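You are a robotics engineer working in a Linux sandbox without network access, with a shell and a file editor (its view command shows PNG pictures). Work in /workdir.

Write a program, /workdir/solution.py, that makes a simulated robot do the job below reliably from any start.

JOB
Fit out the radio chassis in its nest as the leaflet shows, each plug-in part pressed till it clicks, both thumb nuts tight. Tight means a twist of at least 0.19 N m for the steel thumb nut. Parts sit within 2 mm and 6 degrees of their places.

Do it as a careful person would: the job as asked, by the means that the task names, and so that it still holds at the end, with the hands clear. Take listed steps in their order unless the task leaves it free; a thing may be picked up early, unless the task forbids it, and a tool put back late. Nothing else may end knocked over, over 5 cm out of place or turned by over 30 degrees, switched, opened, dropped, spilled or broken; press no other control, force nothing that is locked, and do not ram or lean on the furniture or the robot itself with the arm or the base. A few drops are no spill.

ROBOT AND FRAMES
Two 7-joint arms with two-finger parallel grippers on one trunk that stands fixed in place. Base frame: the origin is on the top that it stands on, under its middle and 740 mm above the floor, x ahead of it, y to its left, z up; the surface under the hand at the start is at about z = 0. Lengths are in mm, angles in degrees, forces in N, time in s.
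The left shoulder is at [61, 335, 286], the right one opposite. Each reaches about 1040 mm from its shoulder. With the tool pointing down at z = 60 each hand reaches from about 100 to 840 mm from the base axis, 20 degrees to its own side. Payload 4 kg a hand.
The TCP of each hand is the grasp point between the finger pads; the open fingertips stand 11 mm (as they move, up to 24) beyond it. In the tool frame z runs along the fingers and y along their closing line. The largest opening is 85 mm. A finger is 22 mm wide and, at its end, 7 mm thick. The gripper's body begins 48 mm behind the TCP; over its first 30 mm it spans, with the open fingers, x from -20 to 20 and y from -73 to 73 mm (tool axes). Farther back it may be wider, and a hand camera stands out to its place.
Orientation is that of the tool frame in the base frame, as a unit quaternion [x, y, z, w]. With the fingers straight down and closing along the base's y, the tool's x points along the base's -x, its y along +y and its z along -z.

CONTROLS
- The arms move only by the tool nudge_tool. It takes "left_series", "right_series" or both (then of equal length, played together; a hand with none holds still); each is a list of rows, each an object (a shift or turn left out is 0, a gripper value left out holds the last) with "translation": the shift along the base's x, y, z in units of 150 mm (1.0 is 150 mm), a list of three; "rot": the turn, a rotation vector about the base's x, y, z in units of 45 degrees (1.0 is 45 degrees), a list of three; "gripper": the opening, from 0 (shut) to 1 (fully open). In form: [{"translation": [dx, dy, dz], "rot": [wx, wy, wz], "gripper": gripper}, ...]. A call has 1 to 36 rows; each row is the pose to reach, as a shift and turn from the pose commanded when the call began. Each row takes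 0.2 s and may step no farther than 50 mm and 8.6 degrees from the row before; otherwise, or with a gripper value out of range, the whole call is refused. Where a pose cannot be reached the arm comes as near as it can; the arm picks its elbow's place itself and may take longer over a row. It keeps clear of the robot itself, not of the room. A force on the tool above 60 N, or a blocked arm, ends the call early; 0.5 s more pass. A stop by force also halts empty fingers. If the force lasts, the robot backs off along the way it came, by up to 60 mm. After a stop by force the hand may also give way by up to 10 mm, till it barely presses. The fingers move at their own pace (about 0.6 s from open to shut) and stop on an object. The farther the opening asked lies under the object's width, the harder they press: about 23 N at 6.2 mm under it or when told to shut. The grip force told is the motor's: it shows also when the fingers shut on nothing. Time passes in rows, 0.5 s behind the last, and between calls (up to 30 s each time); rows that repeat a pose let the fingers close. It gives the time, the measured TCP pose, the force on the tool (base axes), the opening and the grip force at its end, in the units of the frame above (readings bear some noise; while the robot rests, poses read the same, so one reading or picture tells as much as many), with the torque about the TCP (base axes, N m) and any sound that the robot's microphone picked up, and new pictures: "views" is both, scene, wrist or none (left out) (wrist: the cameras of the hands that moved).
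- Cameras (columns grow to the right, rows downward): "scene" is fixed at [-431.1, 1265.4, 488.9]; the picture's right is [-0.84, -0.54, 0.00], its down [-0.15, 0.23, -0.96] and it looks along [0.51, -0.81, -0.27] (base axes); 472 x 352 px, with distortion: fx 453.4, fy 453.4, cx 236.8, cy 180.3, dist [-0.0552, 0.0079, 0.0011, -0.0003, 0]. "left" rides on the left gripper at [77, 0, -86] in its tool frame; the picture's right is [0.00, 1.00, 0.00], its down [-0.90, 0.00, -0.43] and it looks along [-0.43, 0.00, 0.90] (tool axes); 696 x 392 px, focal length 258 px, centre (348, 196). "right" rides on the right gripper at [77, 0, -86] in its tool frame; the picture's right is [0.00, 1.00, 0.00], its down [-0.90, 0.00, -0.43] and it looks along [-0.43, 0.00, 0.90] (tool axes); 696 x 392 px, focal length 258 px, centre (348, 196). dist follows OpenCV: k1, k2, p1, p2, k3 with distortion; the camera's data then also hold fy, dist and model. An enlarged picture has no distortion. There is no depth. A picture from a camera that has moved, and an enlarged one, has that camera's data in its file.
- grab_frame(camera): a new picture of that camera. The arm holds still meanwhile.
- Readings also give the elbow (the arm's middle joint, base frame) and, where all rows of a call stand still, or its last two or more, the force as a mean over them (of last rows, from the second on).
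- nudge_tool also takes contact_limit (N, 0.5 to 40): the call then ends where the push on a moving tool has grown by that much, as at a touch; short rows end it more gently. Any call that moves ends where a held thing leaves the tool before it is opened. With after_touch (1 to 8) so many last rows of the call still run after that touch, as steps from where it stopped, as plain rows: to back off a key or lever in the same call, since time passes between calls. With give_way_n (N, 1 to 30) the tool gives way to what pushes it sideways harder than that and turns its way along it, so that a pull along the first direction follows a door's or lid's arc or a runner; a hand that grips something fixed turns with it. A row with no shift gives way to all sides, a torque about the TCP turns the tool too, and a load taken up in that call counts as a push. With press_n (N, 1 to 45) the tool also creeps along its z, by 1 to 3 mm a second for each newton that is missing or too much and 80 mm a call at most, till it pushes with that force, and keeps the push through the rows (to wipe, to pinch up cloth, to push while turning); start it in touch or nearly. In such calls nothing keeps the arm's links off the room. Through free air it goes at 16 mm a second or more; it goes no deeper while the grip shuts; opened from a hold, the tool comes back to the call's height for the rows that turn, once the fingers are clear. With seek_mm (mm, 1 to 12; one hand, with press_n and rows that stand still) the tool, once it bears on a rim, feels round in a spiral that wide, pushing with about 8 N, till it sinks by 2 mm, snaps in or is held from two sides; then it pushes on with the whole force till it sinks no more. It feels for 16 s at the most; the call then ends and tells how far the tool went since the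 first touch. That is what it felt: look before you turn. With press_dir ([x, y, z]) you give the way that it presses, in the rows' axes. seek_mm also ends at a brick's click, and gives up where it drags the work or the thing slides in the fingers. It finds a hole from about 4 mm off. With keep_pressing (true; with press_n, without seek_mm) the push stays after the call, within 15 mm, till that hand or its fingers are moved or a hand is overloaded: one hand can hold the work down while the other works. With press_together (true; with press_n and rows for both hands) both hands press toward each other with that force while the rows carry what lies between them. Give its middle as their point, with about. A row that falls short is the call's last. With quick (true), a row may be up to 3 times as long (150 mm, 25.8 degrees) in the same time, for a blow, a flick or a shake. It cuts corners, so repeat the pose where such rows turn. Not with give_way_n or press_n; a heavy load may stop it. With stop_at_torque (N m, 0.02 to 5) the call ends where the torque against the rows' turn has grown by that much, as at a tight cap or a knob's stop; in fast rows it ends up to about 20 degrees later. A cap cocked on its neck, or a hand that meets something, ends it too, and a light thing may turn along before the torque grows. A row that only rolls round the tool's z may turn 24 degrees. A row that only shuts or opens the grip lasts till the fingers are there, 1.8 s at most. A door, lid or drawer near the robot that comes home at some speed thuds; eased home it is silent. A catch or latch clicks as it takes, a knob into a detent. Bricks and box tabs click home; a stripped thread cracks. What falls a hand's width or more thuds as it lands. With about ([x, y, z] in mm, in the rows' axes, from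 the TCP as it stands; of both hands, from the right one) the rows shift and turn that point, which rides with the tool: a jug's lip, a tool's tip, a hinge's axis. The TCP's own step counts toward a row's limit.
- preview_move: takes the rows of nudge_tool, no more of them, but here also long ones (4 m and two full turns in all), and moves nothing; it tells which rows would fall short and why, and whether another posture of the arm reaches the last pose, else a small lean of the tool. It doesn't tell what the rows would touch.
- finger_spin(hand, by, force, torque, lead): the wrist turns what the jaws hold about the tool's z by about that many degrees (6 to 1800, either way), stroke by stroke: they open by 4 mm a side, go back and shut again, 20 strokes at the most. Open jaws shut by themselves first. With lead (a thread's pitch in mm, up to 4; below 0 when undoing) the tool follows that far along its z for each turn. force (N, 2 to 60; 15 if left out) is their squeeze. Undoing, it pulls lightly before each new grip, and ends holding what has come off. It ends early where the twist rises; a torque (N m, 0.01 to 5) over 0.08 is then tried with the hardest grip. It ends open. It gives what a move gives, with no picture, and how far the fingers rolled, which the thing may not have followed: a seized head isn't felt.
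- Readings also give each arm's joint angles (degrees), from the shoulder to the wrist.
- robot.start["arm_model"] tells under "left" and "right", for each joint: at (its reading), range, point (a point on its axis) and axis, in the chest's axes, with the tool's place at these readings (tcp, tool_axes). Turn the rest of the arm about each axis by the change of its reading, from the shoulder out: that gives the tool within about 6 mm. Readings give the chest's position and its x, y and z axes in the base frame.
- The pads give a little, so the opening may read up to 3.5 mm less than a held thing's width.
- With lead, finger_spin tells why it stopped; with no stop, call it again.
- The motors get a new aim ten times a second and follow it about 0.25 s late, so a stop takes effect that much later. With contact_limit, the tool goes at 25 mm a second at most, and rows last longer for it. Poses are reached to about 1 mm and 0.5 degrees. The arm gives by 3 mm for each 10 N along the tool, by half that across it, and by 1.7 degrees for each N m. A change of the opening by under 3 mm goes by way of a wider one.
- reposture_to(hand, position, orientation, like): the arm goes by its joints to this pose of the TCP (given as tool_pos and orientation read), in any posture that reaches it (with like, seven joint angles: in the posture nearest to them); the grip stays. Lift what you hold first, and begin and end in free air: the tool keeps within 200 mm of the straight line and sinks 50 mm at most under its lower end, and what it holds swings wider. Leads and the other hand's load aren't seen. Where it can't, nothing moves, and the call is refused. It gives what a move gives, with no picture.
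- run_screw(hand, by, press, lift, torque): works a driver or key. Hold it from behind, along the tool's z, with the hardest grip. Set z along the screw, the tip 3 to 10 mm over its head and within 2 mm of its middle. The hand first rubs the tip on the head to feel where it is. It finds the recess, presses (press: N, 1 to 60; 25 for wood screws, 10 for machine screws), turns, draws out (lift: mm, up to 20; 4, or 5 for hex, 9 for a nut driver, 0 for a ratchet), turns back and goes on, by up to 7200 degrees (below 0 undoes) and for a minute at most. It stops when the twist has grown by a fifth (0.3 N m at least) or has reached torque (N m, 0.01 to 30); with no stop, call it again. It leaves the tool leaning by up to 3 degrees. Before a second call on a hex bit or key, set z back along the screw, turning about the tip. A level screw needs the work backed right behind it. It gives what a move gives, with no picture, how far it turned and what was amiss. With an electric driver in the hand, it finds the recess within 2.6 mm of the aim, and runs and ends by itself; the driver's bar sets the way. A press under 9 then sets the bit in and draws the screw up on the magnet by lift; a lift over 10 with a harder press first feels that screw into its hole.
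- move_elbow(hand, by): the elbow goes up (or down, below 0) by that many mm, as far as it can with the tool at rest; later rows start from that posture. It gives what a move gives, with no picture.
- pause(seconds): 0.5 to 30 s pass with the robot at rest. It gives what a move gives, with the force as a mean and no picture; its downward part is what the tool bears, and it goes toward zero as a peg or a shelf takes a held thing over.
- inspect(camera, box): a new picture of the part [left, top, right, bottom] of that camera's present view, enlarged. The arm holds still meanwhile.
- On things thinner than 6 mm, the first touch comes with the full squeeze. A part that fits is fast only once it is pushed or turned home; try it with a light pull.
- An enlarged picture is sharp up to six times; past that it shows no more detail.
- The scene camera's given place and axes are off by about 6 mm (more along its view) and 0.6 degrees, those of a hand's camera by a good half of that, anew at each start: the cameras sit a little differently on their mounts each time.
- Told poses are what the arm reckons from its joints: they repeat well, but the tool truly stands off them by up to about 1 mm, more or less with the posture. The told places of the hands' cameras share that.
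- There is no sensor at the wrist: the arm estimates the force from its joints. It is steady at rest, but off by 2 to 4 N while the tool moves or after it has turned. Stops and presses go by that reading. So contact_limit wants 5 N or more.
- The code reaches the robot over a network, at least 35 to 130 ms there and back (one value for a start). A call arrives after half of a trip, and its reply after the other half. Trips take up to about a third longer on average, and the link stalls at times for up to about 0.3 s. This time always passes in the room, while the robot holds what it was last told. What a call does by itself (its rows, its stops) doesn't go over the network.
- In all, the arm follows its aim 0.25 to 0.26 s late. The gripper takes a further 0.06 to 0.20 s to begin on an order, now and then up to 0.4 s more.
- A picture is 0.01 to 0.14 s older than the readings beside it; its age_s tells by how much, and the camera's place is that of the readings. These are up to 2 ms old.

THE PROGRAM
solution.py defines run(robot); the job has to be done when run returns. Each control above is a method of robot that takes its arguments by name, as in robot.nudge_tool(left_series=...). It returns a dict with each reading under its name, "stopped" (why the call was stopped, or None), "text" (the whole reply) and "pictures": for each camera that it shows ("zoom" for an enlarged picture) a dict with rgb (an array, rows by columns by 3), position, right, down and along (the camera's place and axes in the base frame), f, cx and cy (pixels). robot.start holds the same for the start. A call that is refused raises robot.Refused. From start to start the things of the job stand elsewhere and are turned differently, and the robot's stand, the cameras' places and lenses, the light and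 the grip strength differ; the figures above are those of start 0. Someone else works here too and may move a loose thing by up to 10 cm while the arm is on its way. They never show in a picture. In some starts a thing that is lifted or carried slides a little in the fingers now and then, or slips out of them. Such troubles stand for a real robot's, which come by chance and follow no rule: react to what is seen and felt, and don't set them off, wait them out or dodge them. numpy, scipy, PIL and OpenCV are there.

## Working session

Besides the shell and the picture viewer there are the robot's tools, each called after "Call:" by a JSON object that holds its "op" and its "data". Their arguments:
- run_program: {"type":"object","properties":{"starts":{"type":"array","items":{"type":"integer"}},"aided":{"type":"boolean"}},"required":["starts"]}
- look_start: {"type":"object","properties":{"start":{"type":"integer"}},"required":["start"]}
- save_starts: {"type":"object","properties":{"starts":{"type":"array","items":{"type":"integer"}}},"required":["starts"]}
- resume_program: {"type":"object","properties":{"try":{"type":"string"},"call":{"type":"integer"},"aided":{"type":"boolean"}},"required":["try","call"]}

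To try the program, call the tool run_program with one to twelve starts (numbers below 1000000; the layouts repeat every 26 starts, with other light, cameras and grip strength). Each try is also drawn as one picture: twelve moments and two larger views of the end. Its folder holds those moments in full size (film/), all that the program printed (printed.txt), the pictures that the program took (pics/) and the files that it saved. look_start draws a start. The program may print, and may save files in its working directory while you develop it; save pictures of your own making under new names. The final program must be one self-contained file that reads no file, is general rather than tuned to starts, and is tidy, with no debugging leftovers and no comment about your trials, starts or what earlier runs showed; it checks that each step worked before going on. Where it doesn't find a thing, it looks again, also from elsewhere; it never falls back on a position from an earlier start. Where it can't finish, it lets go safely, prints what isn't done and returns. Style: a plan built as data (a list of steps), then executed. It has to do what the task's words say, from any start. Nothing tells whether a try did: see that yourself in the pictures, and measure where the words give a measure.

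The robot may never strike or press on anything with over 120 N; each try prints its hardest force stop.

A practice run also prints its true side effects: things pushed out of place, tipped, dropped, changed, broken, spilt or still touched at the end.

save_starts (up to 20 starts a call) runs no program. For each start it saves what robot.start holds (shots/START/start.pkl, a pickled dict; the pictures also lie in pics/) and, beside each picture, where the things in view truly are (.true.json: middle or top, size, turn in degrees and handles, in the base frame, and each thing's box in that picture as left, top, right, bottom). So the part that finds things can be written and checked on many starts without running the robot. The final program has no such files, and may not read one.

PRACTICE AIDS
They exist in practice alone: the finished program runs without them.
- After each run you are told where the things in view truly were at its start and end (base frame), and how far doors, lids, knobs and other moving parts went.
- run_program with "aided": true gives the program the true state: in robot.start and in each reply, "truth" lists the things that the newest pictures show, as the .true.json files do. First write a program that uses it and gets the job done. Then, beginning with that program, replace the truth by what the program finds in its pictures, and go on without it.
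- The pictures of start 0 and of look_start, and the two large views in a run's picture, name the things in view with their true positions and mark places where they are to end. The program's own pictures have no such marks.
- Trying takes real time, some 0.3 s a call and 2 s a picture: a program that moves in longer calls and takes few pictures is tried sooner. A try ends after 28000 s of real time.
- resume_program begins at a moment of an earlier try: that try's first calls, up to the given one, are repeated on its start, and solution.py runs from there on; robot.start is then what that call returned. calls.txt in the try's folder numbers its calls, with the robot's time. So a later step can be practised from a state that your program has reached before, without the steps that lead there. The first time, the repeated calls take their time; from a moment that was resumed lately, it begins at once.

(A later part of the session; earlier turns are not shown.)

```bash
cd /workdir && wc -l src/*.py && cat src/a_head.py src/b_shape.py
```

```text
   95 src/a_head.py
  214 src/b_shape.py
   64 src/c_fit.py
  147 src/d_parts.py
  159 src/e_body.py
  196 src/f_ways.py
  232 src/g_sight.py
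  132 src/h_arm.py
  239 src/i_cell.py
  253 src/j_job.py
 1731 total
"""Fit out the radio chassis: board, plug-in parts, spacers, bridge and thumb nuts.

Lengths are in mm, angles in degrees, forces in N. A pose is a 4 x 4 matrix in the base frame.
"""
import copy
import heapq
import itertools
import re
from dataclasses import dataclass

import cv2
import numpy as np
from scipy.spatial.distance import cdist
from scipy.spatial.transform import Rotation


class Trouble(Exception):
    """An action did not give what it should have."""


# ---------------------------------------------------------------- poses

def unit(v):
    return np.asarray(v, float) / np.linalg.norm(v)


def wrap(angle):
    return (angle + 180.0) % 360.0 - 180.0


def pose_of(shift=(0, 0, 0), turn=(0, 0, 0)):
    """The pose with that shift and rotation vector."""
    pose = np.eye(4)
    pose[:3, :3] = cv2.Rodrigues(np.radians(np.asarray(turn, float)))[0]
    pose[:3, 3] = shift
    return pose


def at(x=0.0, y=0.0, z=0.0, yaw=0.0):
    return pose_of((x, y, z), (0, 0, yaw))


def turn_of(pose):
    return Rotation.from_matrix(pose[:3, :3]).as_rotvec(degrees=True)


def yaw_of(pose):
    return np.degrees(np.arctan2(pose[1, 0], pose[0, 0]))


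def tilt_of(pose):
    """The angle between a pose's z and the vertical, up or down."""
    return np.degrees(np.arccos(min(1.0, abs(pose[2, 2]))))


def is_upright(pose):
    return pose[2, 2] > 0.9


def inverse(pose):
    return np.linalg.inv(pose)


def apply(pose, points):
    return np.asarray(points, float) @ pose[:3, :3].T + pose[:3, 3]


def shifted(pose, by):
    """The pose moved along the base's axes."""
    return pose_of(by) @ pose


def swung(pose, point, yaw):
    """The pose turned about the vertical through a point."""
    return at(*point, yaw) @ shifted(pose, -point)


def gap(a, b):
    """The distance and the angle between two poses."""
    return np.linalg.norm(a[:3, 3] - b[:3, 3]), np.linalg.norm(turn_of(inverse(a) @ b))


def between(a, b, share):
    pose = pose_of(turn=share * turn_of(b @ inverse(a))) @ a
    pose[:3, 3] = a[:3, 3] + share * (b[:3, 3] - a[:3, 3])
    return pose


def corners(low, high):
    return np.array(list(itertools.product(*zip(low, high))), float)


X, Y, Z = np.eye(3)
DOWN = pose_of(turn=(0, 180, 0))


# ---------------------------------------------------------------- shapes and their fit to pictures

class Shape:
    """A rigid thing as points on its edges, and boxes that hide what lies behind them.

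    Each point has a tangent, the normals of the two faces that meet there, a sign (1: the first
    face is the lighter in red, -1: the darker, 0: either) and a flag for smooth sides, which show
    only as an outline.
    """

    def __init__(self, step):
        self.step = step
        self.rows = np.zeros((0, 14))
        self.boxes = np.zeros((0, 2, 3))

    def line(self, a, b, face, other, sign=0, smooth=False):
        a, b = np.asarray(a, float), np.asarray(b, float)
        count = max(1, round(np.linalg.norm(b - a) / self.step))
        points = a + np.outer((np.arange(count) + 0.5) / count, b - a)
        rest = np.tile(np.r_[unit(b - a), face, other, sign, smooth], (count, 1))
        self.rows = np.vstack([self.rows, np.hstack([points, rest])])
        return self

    def rect(self, x, y, length, width, z, sign=0, face=Z, outward=1):
        for out, half, along, reach in ((X, length / 2, Y, width / 2), (Y, width / 2, X, length / 2)):
            for side in (1, -1):
                middle = np.array([x, y, z]) + side * half * out
                self.line(middle - reach * along, middle + reach * along, face, outward * side * out, sign)
        return self

    def circle(self, x, y, diameter, z, sign=0, face=Z, outward=1):
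        count = max(12, round(np.pi * diameter / self.step))
        for angle in np.arange(count) * 2 * np.pi / count:
            out = np.array([np.cos(angle), np.sin(angle), 0])
            point, along = np.array([x, y, z]) + out * diameter / 2, np.cross(Z, out) * 0.01
            self.line(point - along, point + along, face, outward * out, sign)
        return self

    def block(self, x, y, length, width, low, high):
        box = [[x - length / 2, y - width / 2, low], [x + length / 2, y + width / 2, high]]
        self.boxes = np.concatenate([self.boxes, [box]])
        return self

    def box(self, x, y, length, width, low, high):
        self.rect(x, y, length, width, high).rect(x, y, length, width, low, face=-Z)
        for i, j in itertools.product((1, -1), repeat=2):
            px, py = x + i * length / 2, y + j * width / 2
            self.line((px, py, low), (px, py, high), i * X, j * Y)
        return self.block(x, y, length, width, low, high)

    def cylinder(self, x, y, diameter, low, high, top=True):
        self.circle(x, y, diameter, low, face=-Z)
        if top:
            self.circle(x, y, diameter, high)
        for angle in np.arange(36) * 10.0:
            px, py, _ = apply(at(x, y, 0, angle), X * diameter / 2)
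            self.line((px, py, low), (px, py, high), at(yaw=angle - 5)[:3, 0], at(yaw=angle + 5)[:3, 0], smooth=True)
        self.block(x, y, 0.7 * diameter, 0.7 * diameter, low, high)
        return self.block(x, y, 0.92 * diameter, 0.38 * diameter, low, high).block(x, y, 0.38 * diameter, 0.92 * diameter, low, high)

    def bore(self, diameter, z, face):
        return self.circle(0, 0, diameter, z, face=face, outward=-1)

    def above(self, z):
        """The part of this shape over a level."""
        part = copy.copy(self)
        part.rows = self.rows[self.rows[:, 2] > z]
        return part

    def seen_from(self, eye):
        """The rows that show from a point given in the shape's own frame."""
        sight = eye - self.rows[:, :3]
        facing = np.stack([(sight * self.rows[:, k:k + 3]).sum(1) > 0 for k in (6, 9)])
        shown = np.where(self.rows[:, 13] > 0, facing[0] != facing[1], facing.any(0))
        rows, sight = self.rows[shown], sight[shown]
        if not len(self.boxes):
            return rows
        inner = self.boxes + [[0.15], [-0.15]]
        cuts = (inner[None] - rows[:, None, None, :3]) / (sight + 1e-9)[:, None, None]
        enter, leave = cuts.min(2).max(2), cuts.max(2).min(2)
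        return rows[~((leave > np.maximum(enter, 0)) & (enter < 1)).any(1)]


def tint_of(rgb):
    """A colour as red against green, blue against green and brightness, all in logarithms."""
    logs = np.log(rgb + 8.0)
    return np.stack([logs[..., 0] - logs[..., 1], logs[..., 2] - logs[..., 1], logs.mean(-1)], -1)


def is_bare(tints):
    return (np.hypot(1.5 * tints[..., 0], tints[..., 1]) < 0.085) & (tints[..., 2] > -0.8) & (tints[..., 2] < 0.5)


class View:
    """A picture with its camera; `hidden` marks the pixels that are of no use."""

    def __init__(self, picture, mount=None):
        self.rgb = np.asarray(picture["rgb"], np.float32)
        if picture.get("dist") is not None:
            lens = [[picture["f"], 0, picture["cx"] - 0.5], [0, picture["fy"], picture["cy"] - 0.5], [0, 0, 1]]
            self.rgb = cv2.undistort(self.rgb, np.array(lens), np.array(picture["dist"], float))
        self.told = np.eye(4)
        self.told[:3] = np.array([picture[k] for k in ("right", "down", "along", "position")]).T
        self.told[:3, :3] = Rotation.from_matrix(self.told[:3, :3]).as_matrix()
        self.pose = self.told if mount is None else self.told @ mount
        self.f = picture["f"]
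        self.middle = np.array([picture["cx"], picture["cy"]]) - 0.5
        self.hidden = np.zeros(self.rgb.shape[:2], np.uint8)
        self.soft = cv2.GaussianBlur(self.rgb, (0, 0), 0.8)
        self.fields = {}
        self.tints = self.bare = None

    def compare(self, bench):
        """Sets each pixel's tint against the bench's, and marks those that show bare bench."""
        self.tints = tint_of(self.soft) - np.float32(bench)
        alike = is_bare(self.tints) & (self.hidden == 0)
        if alike.mean() > 0.1:
            self.tints -= np.median(self.tints[alike][::7], 0)
        self.bare = is_bare(self.tints)
        return self

    def silhouette(self):
        """This view with bare bench light and all else dark."""
        plain = copy.copy(self)
        plain.soft = cv2.GaussianBlur(np.repeat(self.bare[..., None] * np.float32(100), 3, 2), (0, 0), 1.0)
        return plain

    def pixels(self):
        return np.stack(np.indices(self.hidden.shape)[::-1], -1)

    def read(self, layer, pixels):
        """The values of a layer of the picture at some pixels."""
        return layer[np.rint(pixels[..., 1]).astype(int).clip(0, len(layer) - 1),
                     np.rint(pixels[..., 0]).astype(int).clip(0, layer.shape[1] - 1)]

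    @property
    def eye(self):
        return self.pose[:3, 3]

    def project(self, points, camera=None):
        local = apply(inverse(self.pose if camera is None else camera), points)
        return self.middle + self.f * local[..., :2] / np.maximum(local[..., 2:], 1.0)

    def on_plane(self, pixels, z):
        """Where the rays of some pixels meet the level z."""
        flat = (np.asarray(pixels, float) - self.middle) / self.f
        rays = np.concatenate([flat, np.ones(flat.shape[:-1] + (1,))], -1) @ self.pose[:3, :3].T
        return self.eye + rays * (z - self.eye[2]) / np.minimum(rays[..., 2:], -1e-3)

    def scale(self, point):
        """Pixels per mm at a point."""
        return self.f / max(20.0, (point - self.eye) @ self.pose[:3, 2])

    def shows(self, pixels, margin=0):
        inside = ((pixels >= margin) & (pixels < np.array(self.hidden.shape[::-1]) - margin)).all(-1)
        return inside & (self.read(self.hidden, pixels) == 0)

    def cover(self, points, margin, layer=None):
        """A layer in which the outline of some points is filled, with a margin (mm) round it."""
        layer = np.zeros_like(self.hidden) if layer is None else layer
        depths = (points - self.eye) @ self.pose[:3, 2]
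        ahead, behind = depths > 10, depths <= 10
        shares = (depths[ahead, None] - 10) / (depths[ahead, None] - depths[behind])
        cuts = points[ahead, None] + shares[..., None] * (points[behind] - points[ahead, None])
        if ahead.any():
            hull = cv2.convexHull(np.rint(self.project(np.vstack([points[ahead], *cuts]))).astype(np.int32))
            cv2.fillConvexPoly(layer, hull, 1)
            cv2.polylines(layer, [hull], True, 1, 1 + min(80, int(2 * margin * self.f / depths[ahead].max())))
        return layer

    def hide(self, points, margin=2.0):
        self.cover(points, margin, self.hidden)

    def colours(self, pixels):
        pixels = np.asarray(pixels, np.float32)
        flat = pixels.reshape(len(pixels), -1, 2)
        return cv2.remap(self.soft, flat, None, cv2.INTER_LINEAR,
                         borderMode=cv2.BORDER_REPLICATE).reshape(pixels.shape[:-1] + (3,))

    def outline(self, shape, pose):
        """The rows of a shape that face the camera, their pixels and their outward normals there."""
        rows = shape.seen_from(apply(inverse(pose), self.eye))
        pixels = self.project(apply(pose, rows[:, :3]))
        along = self.project(apply(pose, rows[:, :3] + 0.1 * rows[:, 3:6])) - pixels
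        out = self.project(apply(pose, rows[:, :3] + 0.1 * rows[:, 9:12])) - pixels
        normals = along[:, ::-1] * [1, -1] / (np.linalg.norm(along, axis=1, keepdims=True) + 1e-9)
        return rows, pixels, normals * np.where((normals * out).sum(1) < 0, -1, 1)[:, None]

    def match(self, shape, pose, reach):
        """For a shape's edge points: the best step in colour within reach (mm) across each."""
        rows, pixels, normals = self.outline(shape, pose)
        keep = self.shows(pixels, 3)
        rows, pixels, normals = rows[keep], pixels[keep], normals[keep]
        if not len(rows):
            return np.zeros((0, 3)), normals, np.zeros(0), np.zeros(0)
        spread = max(1.2, reach * self.scale(apply(pose, rows[:, :3].mean(0))) / 2)
        offsets = np.arange(-int(2 * spread) - 3, int(2 * spread) + 4)
        across = pixels[:, None] + offsets[None, :, None] * normals[:, None]
        aside = normals[:, None, ::-1] * [1.5, -1.5]
        profile = (self.colours(across) + self.colours(across + aside) + self.colours(across - aside)) / 3
        steps = profile[:, :-2] - profile[:, 2:]
        sign = rows[:, 12:13]
        strength = np.where(sign == 0, np.linalg.norm(steps @ CONTRAST, axis=2), np.maximum(0, sign * steps[..., 0]))
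        before, here, after = strength[:, :-2], strength[:, 1:-1], strength[:, 2:]
        peaks = np.where((here >= before) & (here > after) & (here > 4.0), here, 0)
        best = (np.sqrt(peaks) * np.exp(-0.5 * (offsets[2:-2] / spread) ** 2)).argmax(1)
        pick = np.arange(len(rows)), best
        fine = 0.5 * (before[pick] - after[pick]) / np.minimum(before[pick] - 2 * here[pick] + after[pick], -1e-6)
        found = (pixels * normals).sum(1) + offsets[2:-2][best] + fine.clip(-1, 1)
        return rows[:, :3], normals, found, np.minimum(1.0, peaks[pick] / 12.0)


CONTRAST = np.array([[0.33, 0.34, 0.33], [0.9, -0.9, 0.0], [0.45, 0.45, -0.9]]).T
```

```bash
cd /workdir && cat src/c_fit.py src/d_parts.py
```

```text
def fit(views, shape, place, slack, reaches):
    """Fits numbers x, each within about its slack of 0, so that place(x, view) puts the shape on its edges.

    Gives x and the share of the shape's visible edge points that then lie on an edge.
    """
    slack = np.asarray(slack, float)
    x = np.zeros(len(slack))
    for reach in reaches:
        poses = [place(x * slack, view) for view in views]
        matches = [view.match(shape, pose, reach) for view, pose in zip(views, poses)]
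        spreads = [max(0.5, reach * view.scale(pose[:3, 3]) / 4) for view, pose in zip(views, poses)]
        weight = np.concatenate([match[3] for match in matches])

        def misses(guess):
            return np.concatenate([
                ((view.project(apply(place(guess * slack, view), points)) * normals).sum(1) - found) / spread
                for view, (points, normals, found, _), spread in zip(views, matches, spreads)])

        miss = misses(x)
        slopes = np.stack([(misses(x + 1e-3 * step) - miss) / 1e-3 for step in np.eye(len(x))], 1)
        start = x
        for _ in range(5):
            now = miss + slopes @ (x - start)
            trust = 0.2 * weight / (1 + now ** 2)
            x = x - np.linalg.solve(slopes.T @ (slopes * trust[:, None]) + np.eye(len(x)), slopes.T @ (trust * now) + x)
    return x * slack, (weight / (1 + (misses(x) / 2) ** 4)).sum() / max(20, len(weight))


def refine(views, shape, pose, slack, reaches):
    """The pose of a shape near a guess; slack holds three shifts and three turns in its own axes."""
    x, quality = fit(views, shape, lambda x, _: pose @ pose_of(x[:3], x[3:]), slack, reaches)
    return pose @ pose_of(x[:3], x[3:]), quality


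def edge_field(view, shrink):
    """How clearly an edge runs through each pixel of a shrunken view, for eight directions."""
    if shrink not in view.fields:
        small = cv2.resize(view.soft, None, fx=1 / shrink, fy=1 / shrink, interpolation=cv2.INTER_AREA) @ np.float32(CONTRAST)
        across, down = (cv2.Sobel(small, cv2.CV_32F, k, 1 - k) / 4 for k in (1, 0))
        slopes = np.stack([np.linalg.norm(across * np.cos(a) + down * np.sin(a), axis=2) for a in np.arange(8) * np.pi / 8])
        clear = np.clip((slopes - np.roll(slopes, 4, axis=0) * 1.5 - 2) / 16, 0, 1).astype(np.float32)
        view.fields[shrink] = np.stack([cv2.GaussianBlur(layer, (0, 0), 0.7) for layer in clear])
    return view.fields[shrink]


def search(view, shape, guesses, radius, step):
    """Slides each guess over a level grid; gives (score, pose) for its best place, the best first."""
    line = np.arange(-round(radius / step), round(radius / step) + 1) * step
    shifts = np.array([(x, y, 0) for x in line for y in line], float)
    shrink = max(1, round(0.7 * step * view.scale(guesses[0][:3, 3])))
    edges = edge_field(view, shrink)
    results = []
    for pose in guesses:
        rows, _, normals = view.outline(shape, pose)
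        thin = max(1, len(rows) // 120)
        rows, normals = rows[::thin], normals[::thin]
        pixels = view.project(apply(pose, rows[:, :3]) + shifts[:, None])
        direction = np.rint(np.arctan2(normals[:, 1], normals[:, 0]) * 8 / np.pi).astype(int) % 8
        u, v = (((pixels[..., k] + 0.5) / shrink).astype(int).clip(0, edges.shape[2 - k] - 1) for k in (0, 1))
        scores = np.where(view.shows(pixels), edges[direction, v, u], 0.15).mean(1)
        results.append((scores.max(), shifted(pose, shifts[scores.argmax()])))
    return sorted(results, key=lambda result: -result[0])


# ---------------------------------------------------------------- the things of the job and the plan

@dataclass(eq=False)
class Kind:
    """A kind of thing, in its own frame: the origin under its middle, x along it, z up."""
    name: str
    size: tuple                 # length, width, height
    tint: tuple                 # the colour of its top against the bench's, see tint_of
    tips: float = 10.0          # the height of the fingertips that hold it
    rim: float = 7.0            # the height up to which the fingers must leave it free when it is fitted
    symmetry: int = 180         # a turn that leaves it the same; 30 stands for a round thing
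    shape: Shape = None
    fallen_shape: Shape = None  # where more of it shows when it is not upright
    blocks: tuple = None        # the room that it takes, as (x, y, length, width, low, high); the last is held
    marks: tuple = ()           # blocks in which its surface is not plain; they tell its top from its foot
    ups: tuple = (Z, Y, X, -Z)  # the directions in it that may point up when it rests

    def __post_init__(self):
        length, width, height = self.size
        self.round = self.symmetry == 30
        self.shape = self.shape or Shape(0.7).box(0, 0, length, width, 0, height)
        self.blocks = self.blocks or ((0, 0, length, width, 0, height),)
        ring = [at(yaw=yaw)[:2, 0] for yaw in range(0, 360, 15)] if self.round else corners((-1, -1), (1, 1))
        self.hull = np.array([(x + i * length / 2, y + j * width / 2, z)
                              for x, y, length, width, *levels in self.blocks for i, j in ring for z in levels])

    def outer(self, margin=0.0):
        """The corners of the box round it."""
        length, width, height = self.size
        return corners((-length / 2 - margin, -width / 2 - margin, 0), (length / 2 + margin, width / 2 + margin, height))

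    def middle(self, pose):
        return apply(pose, self.size[2] / 2 * Z)

    def shape_at(self, pose):
        return self.shape if is_upright(pose) else self.fallen_shape or self.shape

    def up_at(self, pose):
        return max(self.ups, key=lambda up: up @ pose[2, :3])

    def resting(self, up):
        """Its pose on the bench with that direction up and its middle over the origin."""
        axis = X if abs(up[2]) == 1 else unit(np.cross(up, Z))
        turned = pose_of(turn=np.degrees(np.arccos(up[2])) * axis)
        return shifted(turned, -np.r_[self.middle(turned)[:2], (self.hull @ up).min()])

    def period(self, up):
        """The least turn about the vertical that leaves its outline the same, with that direction up."""
        return self.symmetry if abs(up[2]) == 1 else 180 if len(self.blocks) == 1 else 360


@dataclass(eq=False)
class Thing:
    kind: Kind
    pose: np.ndarray
    certainty: float = 1.0
    fitted: bool = False


@dataclass(eq=False)
class Step:
    title: str
    action: str                 # lay, plug or screw
    kind: Kind
    place: tuple                # where its origin belongs, in the chassis's frame


BOARD_LEVEL, SOCKET_LEVEL, BRIDGE_LEVEL, NUT_LEVEL, STUD_TOP, STUD_X = 20.0, 21.6, 52.6, 57.6, 68.0, 72.0
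RED_PIN = np.array([-77.0, 60.0, 24.0])

BLADES = ((4.6, 0, 5.4, 6, 1, 7.2), (-4.6, 0, 5.4, 6, 1, 7.2))
BROWN = Kind("brown power connector", (34, 14, 24), (0.27, -0.22, -0.95), marks=((0, 0, 31, 11, 23, 25),))
GREY = Kind("grey speaker connector", (28, 14, 24), (-0.05, 0.15, -0.52), marks=((0, 0, 25, 11, 23, 25),))
YELLOW = Kind("yellow phone connector", (22, 14, 24), (0.13, -1.02, -0.42), marks=((0, 0, 19, 11, 23, 25),))
TUNER = Kind("silver tuner", (42, 13, 30), (-0.09, 0.19, 0.10), tips=16, marks=((0, 0, 28, 14, 18.8, 23),))
WIRELESS = Kind("blue wireless module", (28, 13, 30), (-0.41, 0.72, -0.42), tips=16, marks=((0, 0, 22.5, 14, 17.2, 24.3),))
CAN = Kind("gold shield can", (26, 22, 16), (0.14, -0.53, -0.28), tips=8, rim=5,
           marks=tuple((x, y, 2.4, 2.4, 15, 17) for x in (-8, 0, 8) for y in (-6, 0, 6)))
SINK = Kind("black heat sink", (40, 20, 26), (-0.07, 0.19, -1.4), tips=12, marks=((0, 0, 36, 21, 9, 27),))
RELAY = Kind("orange relay", (15, 15, 22), (0.49, -0.45, -0.30), symmetry=90, ups=(Z, Y, -Z),
             marks=((0, 0, 12, 16, 12, 19), (0, 0, 16, 12, 12, 19)))
GREEN_FUSE = Kind("green blade fuse", (19, 5, 19), (-0.72, -0.27, -0.48), marks=BLADES)
RED_FUSE = Kind("red blade fuse", (19, 5, 19), (0.85, 0.05, -0.55), marks=BLADES)
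SPACER = Kind("white spacer", (14, 14, 31), (-0.07, 0.14, 0.29), tips=21, symmetry=30, ups=(Z, Y),
              shape=Shape(0.6).cylinder(0, 0, 14, 0, 31).bore(6.6, 0, -Z).bore(6.6, 31, Z))
NUT = Kind("steel thumb nut", (25, 25, 17), (-0.07, 0.18, 0.09), tips=10.5, symmetry=30,
           shape=Shape(0.6).circle(0, 0, 23.4, 17).circle(0, 0, 6.5, 17, 1, outward=-1),
           fallen_shape=Shape(0.6).cylinder(0, 0, 13.5, 0, 8, top=False).cylinder(0, 0, 24, 8, 17).bore(6.5, 0, -Z).bore(6.5, 17, Z),
           blocks=((0, 0, 13.5, 13.5, 0, 8), (0, 0, 24.6, 24.6, 8, 17)), ups=(Z, unit((0, 8, 5.55)), Y, -Z))

SOCKETS = [(BROWN, -46, 50), (GREY, 2, 50), (YELLOW, 46, 50), (TUNER, -34, 0), (WIRELESS, 37, 0), (CAN, -14, -47),
           (SINK, -56, -47), (RELAY, 16, -47), (RELAY, 40, -47), (GREEN_FUSE, 67, -30), (RED_FUSE, 67, -56)]


def bridge_shape():
    shape = Shape(1.5).rect(0, 0, 166, 18, 5).rect(0, 0, 98.6, 10.9, 16)
    shape.step = 0.5
    for x in (STUD_X, -STUD_X):
        shape.circle(x, 0, 7.5, 5, 1, outward=-1)
    return shape.block(0, 0, 99, 11, 5, 16).block(0, 0, 166, 18, 0, 5)


def board_shape():
    shape = Shape(2.0).rect(0, 0, 166, 136, 1.2, -1).circle(*RED_PIN[:2], 10, 1.6, 1)
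    shape.circle(STUD_X, 0, 6.8, 1.6).circle(-STUD_X, 0, 6.8, 1.6).rect(5, 0, 18.4, 11.8, 23.65, 1)
    for kind, x, y in SOCKETS:
        socket = x, y, kind.size[0] + 5.8, kind.size[1] + 5.8
        shape.rect(*socket, 1.6 + kind.rim, 1).block(*socket, 1.6, 1.6 + kind.rim)
    return shape.block(5, 0, 17, 17, 2, 23)


CHASSIS_WALLS = [wall for s in (1, -1) for wall in ((0, 74 * s, 178, 2, 10, 24.9), (88 * s, 0, 2, 150, 10, 24.9))]
CLAMPS = [(96.65 * i, 59 * j, 13.7, 21.6, 10, 18.7) for i in (1, -1) for j in (1, -1)]
STUDS = [(STUD_X * s, 0, 6, 6, 14, STUD_TOP) for s in (1, -1)]


def chassis_shape():
    shape = Shape(2.5).rect(0, 0, 178, 150, 25).rect(0, 0, 173.7, 145.8, 25, 1, outward=-1)
    shape.rect(0, 0, 172.6, 144.1, 14, 1).rect(0, 0, 209.6, 181.8, 10.9, 1)
    shape.step = 1.0
    for wall, clamp in zip(CHASSIS_WALLS, CLAMPS):
        shape.block(*wall).block(*clamp).rect(*clamp[:4], clamp[5])
        shape.circle(*np.sign(clamp[:2]) * [77, 60], 10, 20)
    for i in (1, -1):
        shape.circle(0, 45 * i, 10, 20).circle(STUD_X * i, 0, 4, STUD_TOP)
    return shape.circle(0, 0, 10, 20)


BRIDGE = Kind("hold-down bridge", (166, 18, 16), (-0.08, 0.18, 0.36), tips=7, rim=5, shape=bridge_shape(),
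              blocks=((0, 0, 166, 18, 0, 5), (0, 0, 100, 12, 5, 16)), ups=(Z,))
BOARD = Kind("green main board", (166, 136, 24), (-0.43, -0.2, -0.73), tips=9.6, rim=3, symmetry=360,
             shape=board_shape(), blocks=((0, 0, 166, 136, 0, 2), (5, 0, 18, 20, 2, 23.6)), ups=(Z,))
CHASSIS = Kind("chassis", (210, 182, 25), (-0.08, 0.18, 0.2), shape=chassis_shape(),
               blocks=((0, 0, 210, 182, 0, 11), *CHASSIS_WALLS, *CLAMPS, *STUDS), ups=(Z,))

PLAN = [
    Step("board onto the studs, red ring over the red pin", "lay", BOARD, (0, 0, BOARD_LEVEL)),
    *[Step(f"{kind.name} into its socket", "plug", kind, (x, y, SOCKET_LEVEL)) for kind, x, y in SOCKETS],
    Step("first spacer onto its stud", "lay", SPACER, (-STUD_X, 0, SOCKET_LEVEL)),
    Step("second spacer onto its stud", "lay", SPACER, (STUD_X, 0, SOCKET_LEVEL)),
    Step("bridge onto the spacers", "lay", BRIDGE, (0, 0, BRIDGE_LEVEL)),
    Step("first thumb nut tight", "screw", NUT, (-STUD_X, 0, NUT_LEVEL)),
    Step("second thumb nut tight", "screw", NUT, (STUD_X, 0, NUT_LEVEL)),
]
PARTS = [step.kind for step in PLAN]
```

```bash
cd /workdir && cat src/e_body.py src/f_ways.py
```

```text
# ---------------------------------------------------------------- the robot's body and the room

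SHOULDER = {"left": np.array([60.0, 330.0, 285.0]), "right": np.array([60.0, -330.0, 285.0])}
JOINT_SIGN = {"left": np.array([-1, 1, 1, 1, 1, 1, 1]), "right": np.array([1, 1, -1, 1, -1, 1, -1])}
JOINT_LOW, JOINT_HIGH = np.array([[-170, -122, -170, 10, -170, -114, -168], [170, 122, 170, 143, 170, 114, 168]])
UPPER_ARM, FOREARM, HAND = 420.8, 314.3, 309.5
CAMERA = pose_of((77, 0, -86.1), (0, -25.5, 0)) @ at(yaw=90)
FOCAL_LENGTH, PICTURE = 257.7, np.array([696, 392])


def fingertip(opening):
    """How far the fingertips stand beyond the TCP."""
    return np.sqrt(57.0 ** 2 - (opening / 2 - 6) ** 2) - 33.0


def upright_tool(side, x, y, z, roll=0.0):
    """The tool straight down at a point; without roll, its camera is on the side away from the shoulder."""
    return at(x, y, z, np.degrees(np.arctan2(y - SHOULDER[side][1], x - SHOULDER[side][0])) + 180 + roll) @ DOWN


def joints_for(side, pose, swivel=0.0):
    """The joint angles for a tool pose, with the elbow swung that far from its highest place; or None."""
    reach = pose[:3, 3] - HAND * pose[:3, 2] - SHOULDER[side]
    span = np.linalg.norm(reach)
    if not UPPER_ARM - FOREARM < span < UPPER_ARM + FOREARM:
        return None
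    along = reach / span
    out = pose_of(turn=-swivel * along)[:3, :3] @ unit(Z - along * along[2])
    cosine = (UPPER_ARM ** 2 + span ** 2 - FOREARM ** 2) / (2 * span * UPPER_ARM)
    upper, hinge = cosine * along + np.sqrt(1 - cosine ** 2) * out, np.cross(out, along)
    frame = np.stack([np.cross(hinge, upper), hinge, upper], 1)
    bend = np.degrees(np.arccos(np.clip(upper @ (reach - UPPER_ARM * upper) / FOREARM, -1, 1)))
    wrist = (frame @ pose_of(turn=bend * Y)[:3, :3]).T @ pose[:3, :3] * [-1, -1, 1]
    joints = wrap(np.r_[swing_angles(frame, 2), bend, swing_angles(wrist, 0)]) * JOINT_SIGN[side]
    return joints if (joints >= JOINT_LOW).all() and (joints <= JOINT_HIGH).all() else None


def swing_angles(turn, small):
    """A rotation as turns about z, y and z, of which the one with that index is within a right angle."""
    angles = np.degrees([np.arctan2(turn[1, 2], turn[0, 2]), np.arccos(np.clip(turn[2, 2], -1, 1)),
                         np.arctan2(turn[2, 1], -turn[2, 0])])
    return angles if abs(angles[small]) <= 90 else angles * [1, -1, 1] + [180, 0, 180]


def links(side, joints):
    """The elbows, wrists and tool poses for some rows of joint angles."""
    angles = np.atleast_2d(joints) * JOINT_SIGN[side] + [0, 0, 0, 0, 0, 0, 180]
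    upper = Rotation.from_euler("ZYZ", angles[:, :3], degrees=True)
    fore = upper * Rotation.from_euler("YZ", angles[:, 3:5], degrees=True)
    tool = np.tile(np.eye(4), (len(angles), 1, 1))
    tool[:, :3, :3] = (fore * Rotation.from_euler("YZ", angles[:, 5:], degrees=True)).as_matrix()
    elbow = SHOULDER[side] + upper.apply(UPPER_ARM * Z)
    wrist = elbow + fore.apply(FOREARM * Z)
    tool[:, :3, 3] = wrist + HAND * tool[:, :3, 2]
    return elbow, wrist, tool


def hand_balls(opening):
    """The gripper and its camera as balls (x, y, z, radius) in the tool frame."""
    tip, half = fingertip(opening), opening / 2
    balls = [(0, 0, z, 46) for z in (-135, -190, -250)] + [(0, 0, -95, 40), (80, 0, -106, 21)]
    for s in (1, -1):
        balls += [(52, 22 * s, -165, 30), (0, 18 * s, -68, 22), (0, s * (half / 2 + 36), tip - 88, 20)]
        balls += [(x, s * (half + 3.5), tip - up, 3.5) for x in (-7.5, 0, 7.5) for up in (3.5, 12, 21)]
        balls += [(x, s * (half + out), tip - up, r) for x in (-6, 6) for out, up, r in ((5, 30, 6), (9, 41, 8), (22, 52, 10))]
    return np.array(balls, float)


ARM_BALLS = 8


def body_balls(side, joints, hand):
    """A whole arm as balls in the base frame, for each row of joint angles; the hand's come last."""
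    elbow, wrist, tool = links(side, joints)
    chain = [(SHOULDER[side] + share * (elbow - SHOULDER[side]), 52) for share in (0.35, 0.55, 0.75)] + [(elbow, 68)]
    chain += [(elbow + share * (wrist - elbow), 50) for share in (0.25, 0.5, 0.75, 1.0)]
    centres = np.concatenate([np.stack([centre for centre, _ in chain], 1),
                              hand[:, :3] @ tool[:, :3, :3].transpose(0, 2, 1) + tool[:, None, :3, 3]], 1)
    radii = np.r_[[radius for _, radius in chain], hand[:, 3]]
    return np.concatenate([centres, np.broadcast_to(radii[:, None], centres.shape[:2] + (1,))], 2)


@dataclass(eq=False)
class Solid:
    """A box, grown all round by a radius, that the arms keep a margin away from."""
    pose: np.ndarray
    half: tuple
    radius: float = 0.0
    margin: float = 0.0

    def points(self):
        box = corners(-np.array(self.half), self.half)
        return apply(self.pose, (box[:, None] + self.radius * DIRECTIONS).reshape(-1, 3))


DIRECTIONS = np.array([unit(d) for d in itertools.product((-1, 0, 1), repeat=3) if any(d)])


def block_solid(pose, x, y, length, width, low, high, margin=0.0):
    return Solid(pose @ at(x, y, (low + high) / 2), (length / 2, width / 2, (high - low) / 2), margin=margin)


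def ball_solids(balls, margin=0.0):
    return [Solid(at(*ball[:3]), (0, 0, 0), ball[3], margin) for ball in balls]


class Space:
    """Tells how far points are from some solids."""

    def __init__(self, solids):
        frames = inverse(np.array([solid.pose for solid in solids]))
        self.axes, self.origins = frames[:, :3, :3].reshape(-1, 3).T, frames[:, :3, 3].ravel()
        self.halves = np.ravel([solid.half for solid in solids])
        self.radii = np.array([solid.radius + solid.margin for solid in solids])

    def distance(self, points):
        beyond = np.abs(points @ self.axes + self.origins) - self.halves
        x, y, z = beyond[..., 0::3], beyond[..., 1::3], beyond[..., 2::3]
        outside = np.sqrt(np.maximum(x, 0) ** 2 + np.maximum(y, 0) ** 2 + np.maximum(z, 0) ** 2)
        return (outside + np.minimum(np.maximum(np.maximum(x, y), z), 0) - self.radii).min(-1)

    def clearance(self, balls):
        return self.distance(balls[..., :3]) - balls[..., 3]

    def in_sight(self, eye, points):
        """Whether the lines from the eye to some points are free."""
        return self.distance(eye + np.linspace(0.05, 0.95, 13)[:, None, None] * (points - eye)).min(0) > 0


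BENCH_SIZE = np.array([800.0, 1200.0])
LEAFLET_SHEET = np.array([(-210, -97, 1), (210, -97, 1), (210, 38, 265), (-210, 38, 265)], float)
TRUNK = [Solid(at(60, 330, 140), (0, 0, 140), 46, 14), Solid(at(60, -330, 140), (0, 0, 140), 46, 14),
         Solid(at(-20, 0, 0), (0, 0, 0), 58, 6), Solid(at(-35, 0, 92), (95, 27, 13), 0, 10),
         Solid(pose_of((-80, 0, 400), (0, -13.1, 0)), (0, 0, 308), 22, 14)]


class Room:
    """What is known of the bench and of all that stands on it."""

    def __init__(self, bench, leaflet):
        self.bench, self.leaflet = bench, leaflet
        self.things = []

    def uprights(self):
        """The robot's trunk and the leaflet's stand."""
        sheet = self.leaflet @ pose_of((0, -29.5, 133), (-27.1, 0, 0))
        return TRUNK + [Solid(sheet @ at(0, 25, 0), (210, 25, 149), margin=10),
                        block_solid(self.leaflet, 0, 50, 420, 100, 0, 190, 10)]

    def solids(self, without=None):
        """All that an arm may hit, apart from the other arm; walls run behind the bench and at its right end."""
        depth, width = BENCH_SIZE
        around = [block_solid(self.bench, 0, 0, 4000, 4000, -100, 0),
                  block_solid(self.bench, depth / 2 + 500, 0, 1000, 4000, 0, 2000, 20),
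                  block_solid(self.bench, 0, -width / 2 - 500, 4000, 1000, 0, 2000, 20)]
        return around + self.uprights() + [block_solid(thing.pose, *block) for thing in self.things
                                           if thing is not without for block in thing.kind.blocks]


# ---------------------------------------------------------------- postures and ways between them

CARRY_HEIGHT = 95.0     # a carried thing's foot stays this high, well over the studs
LOOK_BACK = 75.0        # the tool stands this far back from a thing to look at it


@dataclass(eq=False)
class Station:
    """Tool poses that an arm takes in turn, the first reached by its joints, with one swing of the elbow."""
    side: str
    poses: list
    joints: np.ndarray
    hand: np.ndarray
    cost: float


def station_for(side, poses, hand, space):
    """The most comfortable station for these poses, or None."""
    best = None
    for swivel in (0, 20, -20, 40, -40, 60, -60):
        if best and best.cost <= 0.15 * abs(swivel):
            break
        joints = [joints_for(side, pose, swivel) for pose in poses]
        if any(row is None for row in joints):
            continue
        joints = np.array(joints)
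        balls = body_balls(side, joints, hand)
        clear = space.clearance(balls).min(0)
        if clear[ARM_BALLS:].min() < 0:
            return None
        if clear.min() >= 0:
            crowded = np.maximum(0, 1 - clear / np.clip(balls[0, :, 3], 3, 25)) ** 2 * np.clip(balls[0, :, 3] / 2, 1, 10)
            strained = np.maximum(0, 1 - np.minimum(joints - JOINT_LOW, JOINT_HIGH - joints).min(0) / 15) ** 2
            cost = crowded.sum() + 8 * strained.sum() + 0.15 * abs(swivel)
            if not best or cost < best.cost:
                best = Station(side, poses, joints, hand, cost)
    return best


def waypoints(side, rolls):
    """Postures high over the bench, to pass through or to wait in."""
    found = []
    for azimuth, (reach, z) in itertools.product(range(-135, 136, 15), ((300, 210), (480, 210), (260, 400), (480, 400))):
        joints = joints_for(side, upright_tool(side, *apply(at(*SHOULDER[side][:2], z, azimuth), reach * X)))
        found += [np.r_[joints[:6], roll] for roll in rolls if joints is not None]
    return found


def sweep(start, end):
    """The joint angles along a move."""
    return np.linspace(start, end, 3 + int(np.abs(end - start)[:6].max() / 2.5 + abs(end[6] - start[6]) / 10))


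def route(side, start, goal, hand, space):
    """Postures that lead to the goal by plain joint moves, all clear of the space; or None."""
    nodes = [start, goal] + waypoints(side, {start[6], goal[6], 0.0})
    for tool, up in itertools.product(links(side, [start, goal])[2], (60, 140, 260)):
        nodes += [joints for joints in [joints_for(side, shifted(tool, up * Z))] if joints is not None]
    clear = space.clearance(body_balls(side, nodes, hand))
    needed = np.minimum(15, clear[:2].min(0) - 3)
    nodes = np.array(nodes)[(clear >= needed).all(1)]
    lengths = np.abs(nodes[:, None] - nodes[None])
    lengths = lengths.max(2) + 0.3 * lengths[..., :6].sum(2) + 30 * (1 - np.eye(len(nodes)))

    def free(a, b):
        joints = sweep(nodes[a], nodes[b])
        track = links(side, joints)[2][:, :3, 3]
        return (np.linalg.norm(track - np.linspace(track[0], track[-1], len(track)), axis=1).max() < 170
                and track[:, 2].min() > track[[0, -1], 2].min() - 35
                and all((space.clearance(body_balls(side, rows, hand)) >= needed).all() for rows in (joints[2::4], joints)))

    queue, reached = [(0.0, 0.0, (0,))], set()
    for _ in range(6000):
        if not queue:
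            break
        _, length, path = heapq.heappop(queue)
        if path[-1] in reached or len(path) > 1 and not free(*path[-2:]):
            continue
        if path[-1] == 1:
            return nodes[list(path[1:])]
        reached.add(path[-1])
        for k in set(range(len(nodes))) - reached:
            heapq.heappush(queue, (length + lengths[path[-1], k] + lengths[k, 1], length + lengths[path[-1], k], path + (k,)))
    return None


@dataclass(eq=False)
class Grasp:
    """The tool's pose in a thing's frame, and the thing's width between the fingers."""
    pose: np.ndarray
    width: float


def grasp_of(kind, turn, pitch, fitting):
    """The grasp from above, turned about the thing's axis and pitched about the fingers' closing line."""
    x, y, length, width, low, high = kind.blocks[-1]
    width = length if turn % 180 and kind.symmetry >= 180 else width
    lowest = (kind.rim if fitting else low + 0.5) + 1.5
    tips = max(kind.tips, lowest + 11 * abs(np.sin(np.radians(pitch))))
    middle = (high - tips) / 2
    pose = at(x, y, tips + middle * np.cos(np.radians(pitch)), turn) @ DOWN @ pose_of(turn=pitch * Y)
    return Grasp(pose @ at(z=middle - fingertip(width)), width)


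@dataclass(eq=False)
class Transfer:
    """How one arm takes a thing and brings it to a goal pose."""
    grasp: Grasp
    goal: np.ndarray
    take: Station
    leave: Station
    cost: float


class Planner:
    """Chooses the arm, the grasp and the postures for moving one thing."""

    def __init__(self, room, thing, shunned, postures):
        self.thing, self.kind, self.shunned, self.postures = thing, thing.kind, shunned, postures
        self.space, self.sight = Space(room.solids(without=thing)), Space(room.uprights()[-2:])

    def station(self, side, poses, opening):
        station = station_for(side, poses, hand_balls(opening), self.space)
        if station:
            station.cost += sum(25 for other, pose in self.shunned if other == side and max(gap(pose, poses[0])) < 6)
        return station

    def taking(self, side, pose, grasp):
        tool = pose @ grasp.pose
        look = tool @ at(z=-LOOK_BACK)
        if self.sight.in_sight((look @ CAMERA)[:3, 3], apply(pose, self.kind.outer()[1::2] * [0.5, 0.5, 1])).all():
            station = self.station(side, [look, shifted(tool, 22 * Z), tool, shifted(tool, CARRY_HEIGHT * Z)], grasp.width + 12)
            if station:
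                station.cost += travel_price(self.postures[side], station.joints[0])
            return station

    def leaving(self, side, goal, grasp, spinning=False):
        tool = goal @ grasp.pose
        high = shifted(tool, max(35, CARRY_HEIGHT - goal[2, 3]) * Z)
        station = self.station(side, [high, tool], grasp.width + 6)
        if station and spinning:
            joints = [np.r_[station.joints[1, :6], roll] for roll in range(-180, 180, 15)]
            station.cost += 3 * max(0, 10 - self.space.clearance(body_balls(side, joints, station.hand[:5]))[:, ARM_BALLS:].min())
        return station

    def direct(self, pose, goal, action):
        """The best way to fit the thing from that pose with one grasp, or None."""
        kind, best = self.kind, None
        turns = range(0, 360, min(180, kind.symmetry))
        for pitch, side in itertools.product((0,) if action == "screw" else (0, 8, -8, 16, -16, 24, -24), SHOULDER):
            price = 0.4 * abs(pitch) + 0.04 * pitch ** 2
            if best and best.cost <= price:
                break
            grasps = {turn: grasp_of(kind, turn, pitch, True) for turn in turns}
            takes = {turn: self.taking(side, pose, grasps[turn]) for turn in turns}
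            leaves = {turn: any(takes.values()) and self.leaving(side, goal, grasps[turn], action == "screw") for turn in turns}
            for a, b in itertools.product(turns, repeat=2):
                if takes[a] and leaves[b] and (b - a) % kind.symmetry == 0:
                    cost = price + takes[a].cost + leaves[b].cost + travel_price(takes[a].joints[-1], leaves[b].joints[0])
                    if not best or cost < best.cost:
                        best = Transfer(grasps[a], goal @ at(yaw=b - a), takes[a], leaves[b], cost)
        return best

    def easiest_take(self):
        """The best (cost, grasp, station) for lifting the thing just to set it down elsewhere, or None."""
        kind, best = self.kind, None
        turns = range(0, 360, 180 if kind.blocks[-1][2] > 60 or kind is BOARD else min(90, kind.symmetry))
        for pitch, side in itertools.product((0, 10, -10, 20, -20, 30, -30, 40, -40, 50, -50), SHOULDER):
            price = 0.2 * abs(pitch) + 0.005 * pitch ** 2
            if best and best[0] <= price:
                break
            for turn in turns:
                grasp = grasp_of(kind, turn, pitch, False)
                take = self.taking(side, self.thing.pose, grasp)
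                if take and (not best or price + take.cost < best[0]):
                    best = price + take.cost, grasp, take
        return best

    def via_bench(self, price, grasp, take, spots, goal, action):
        """The best way to set the thing down at one of some free spots, from where it can be fitted; or None."""
        best = None
        for spot, yaw in itertools.product(spots, range(0, 360, 45)):
            rest = at(*spot[:2], 0, yaw)
            leave = self.leaving(take.side, rest, grasp)
            if leave and (not best or price + leave.cost < best.cost - 15):
                onward = self.direct(rest, goal, action)
                cost = price + leave.cost + travel_price(take.joints[-1], leave.joints[0]) + (onward.cost if onward else np.inf)
                if onward and (not best or cost < best.cost):
                    best = Transfer(grasp, rest, take, leave, cost)
        return best


def travel_price(start, end):
    return 0.02 * np.abs(start - end).max()
```

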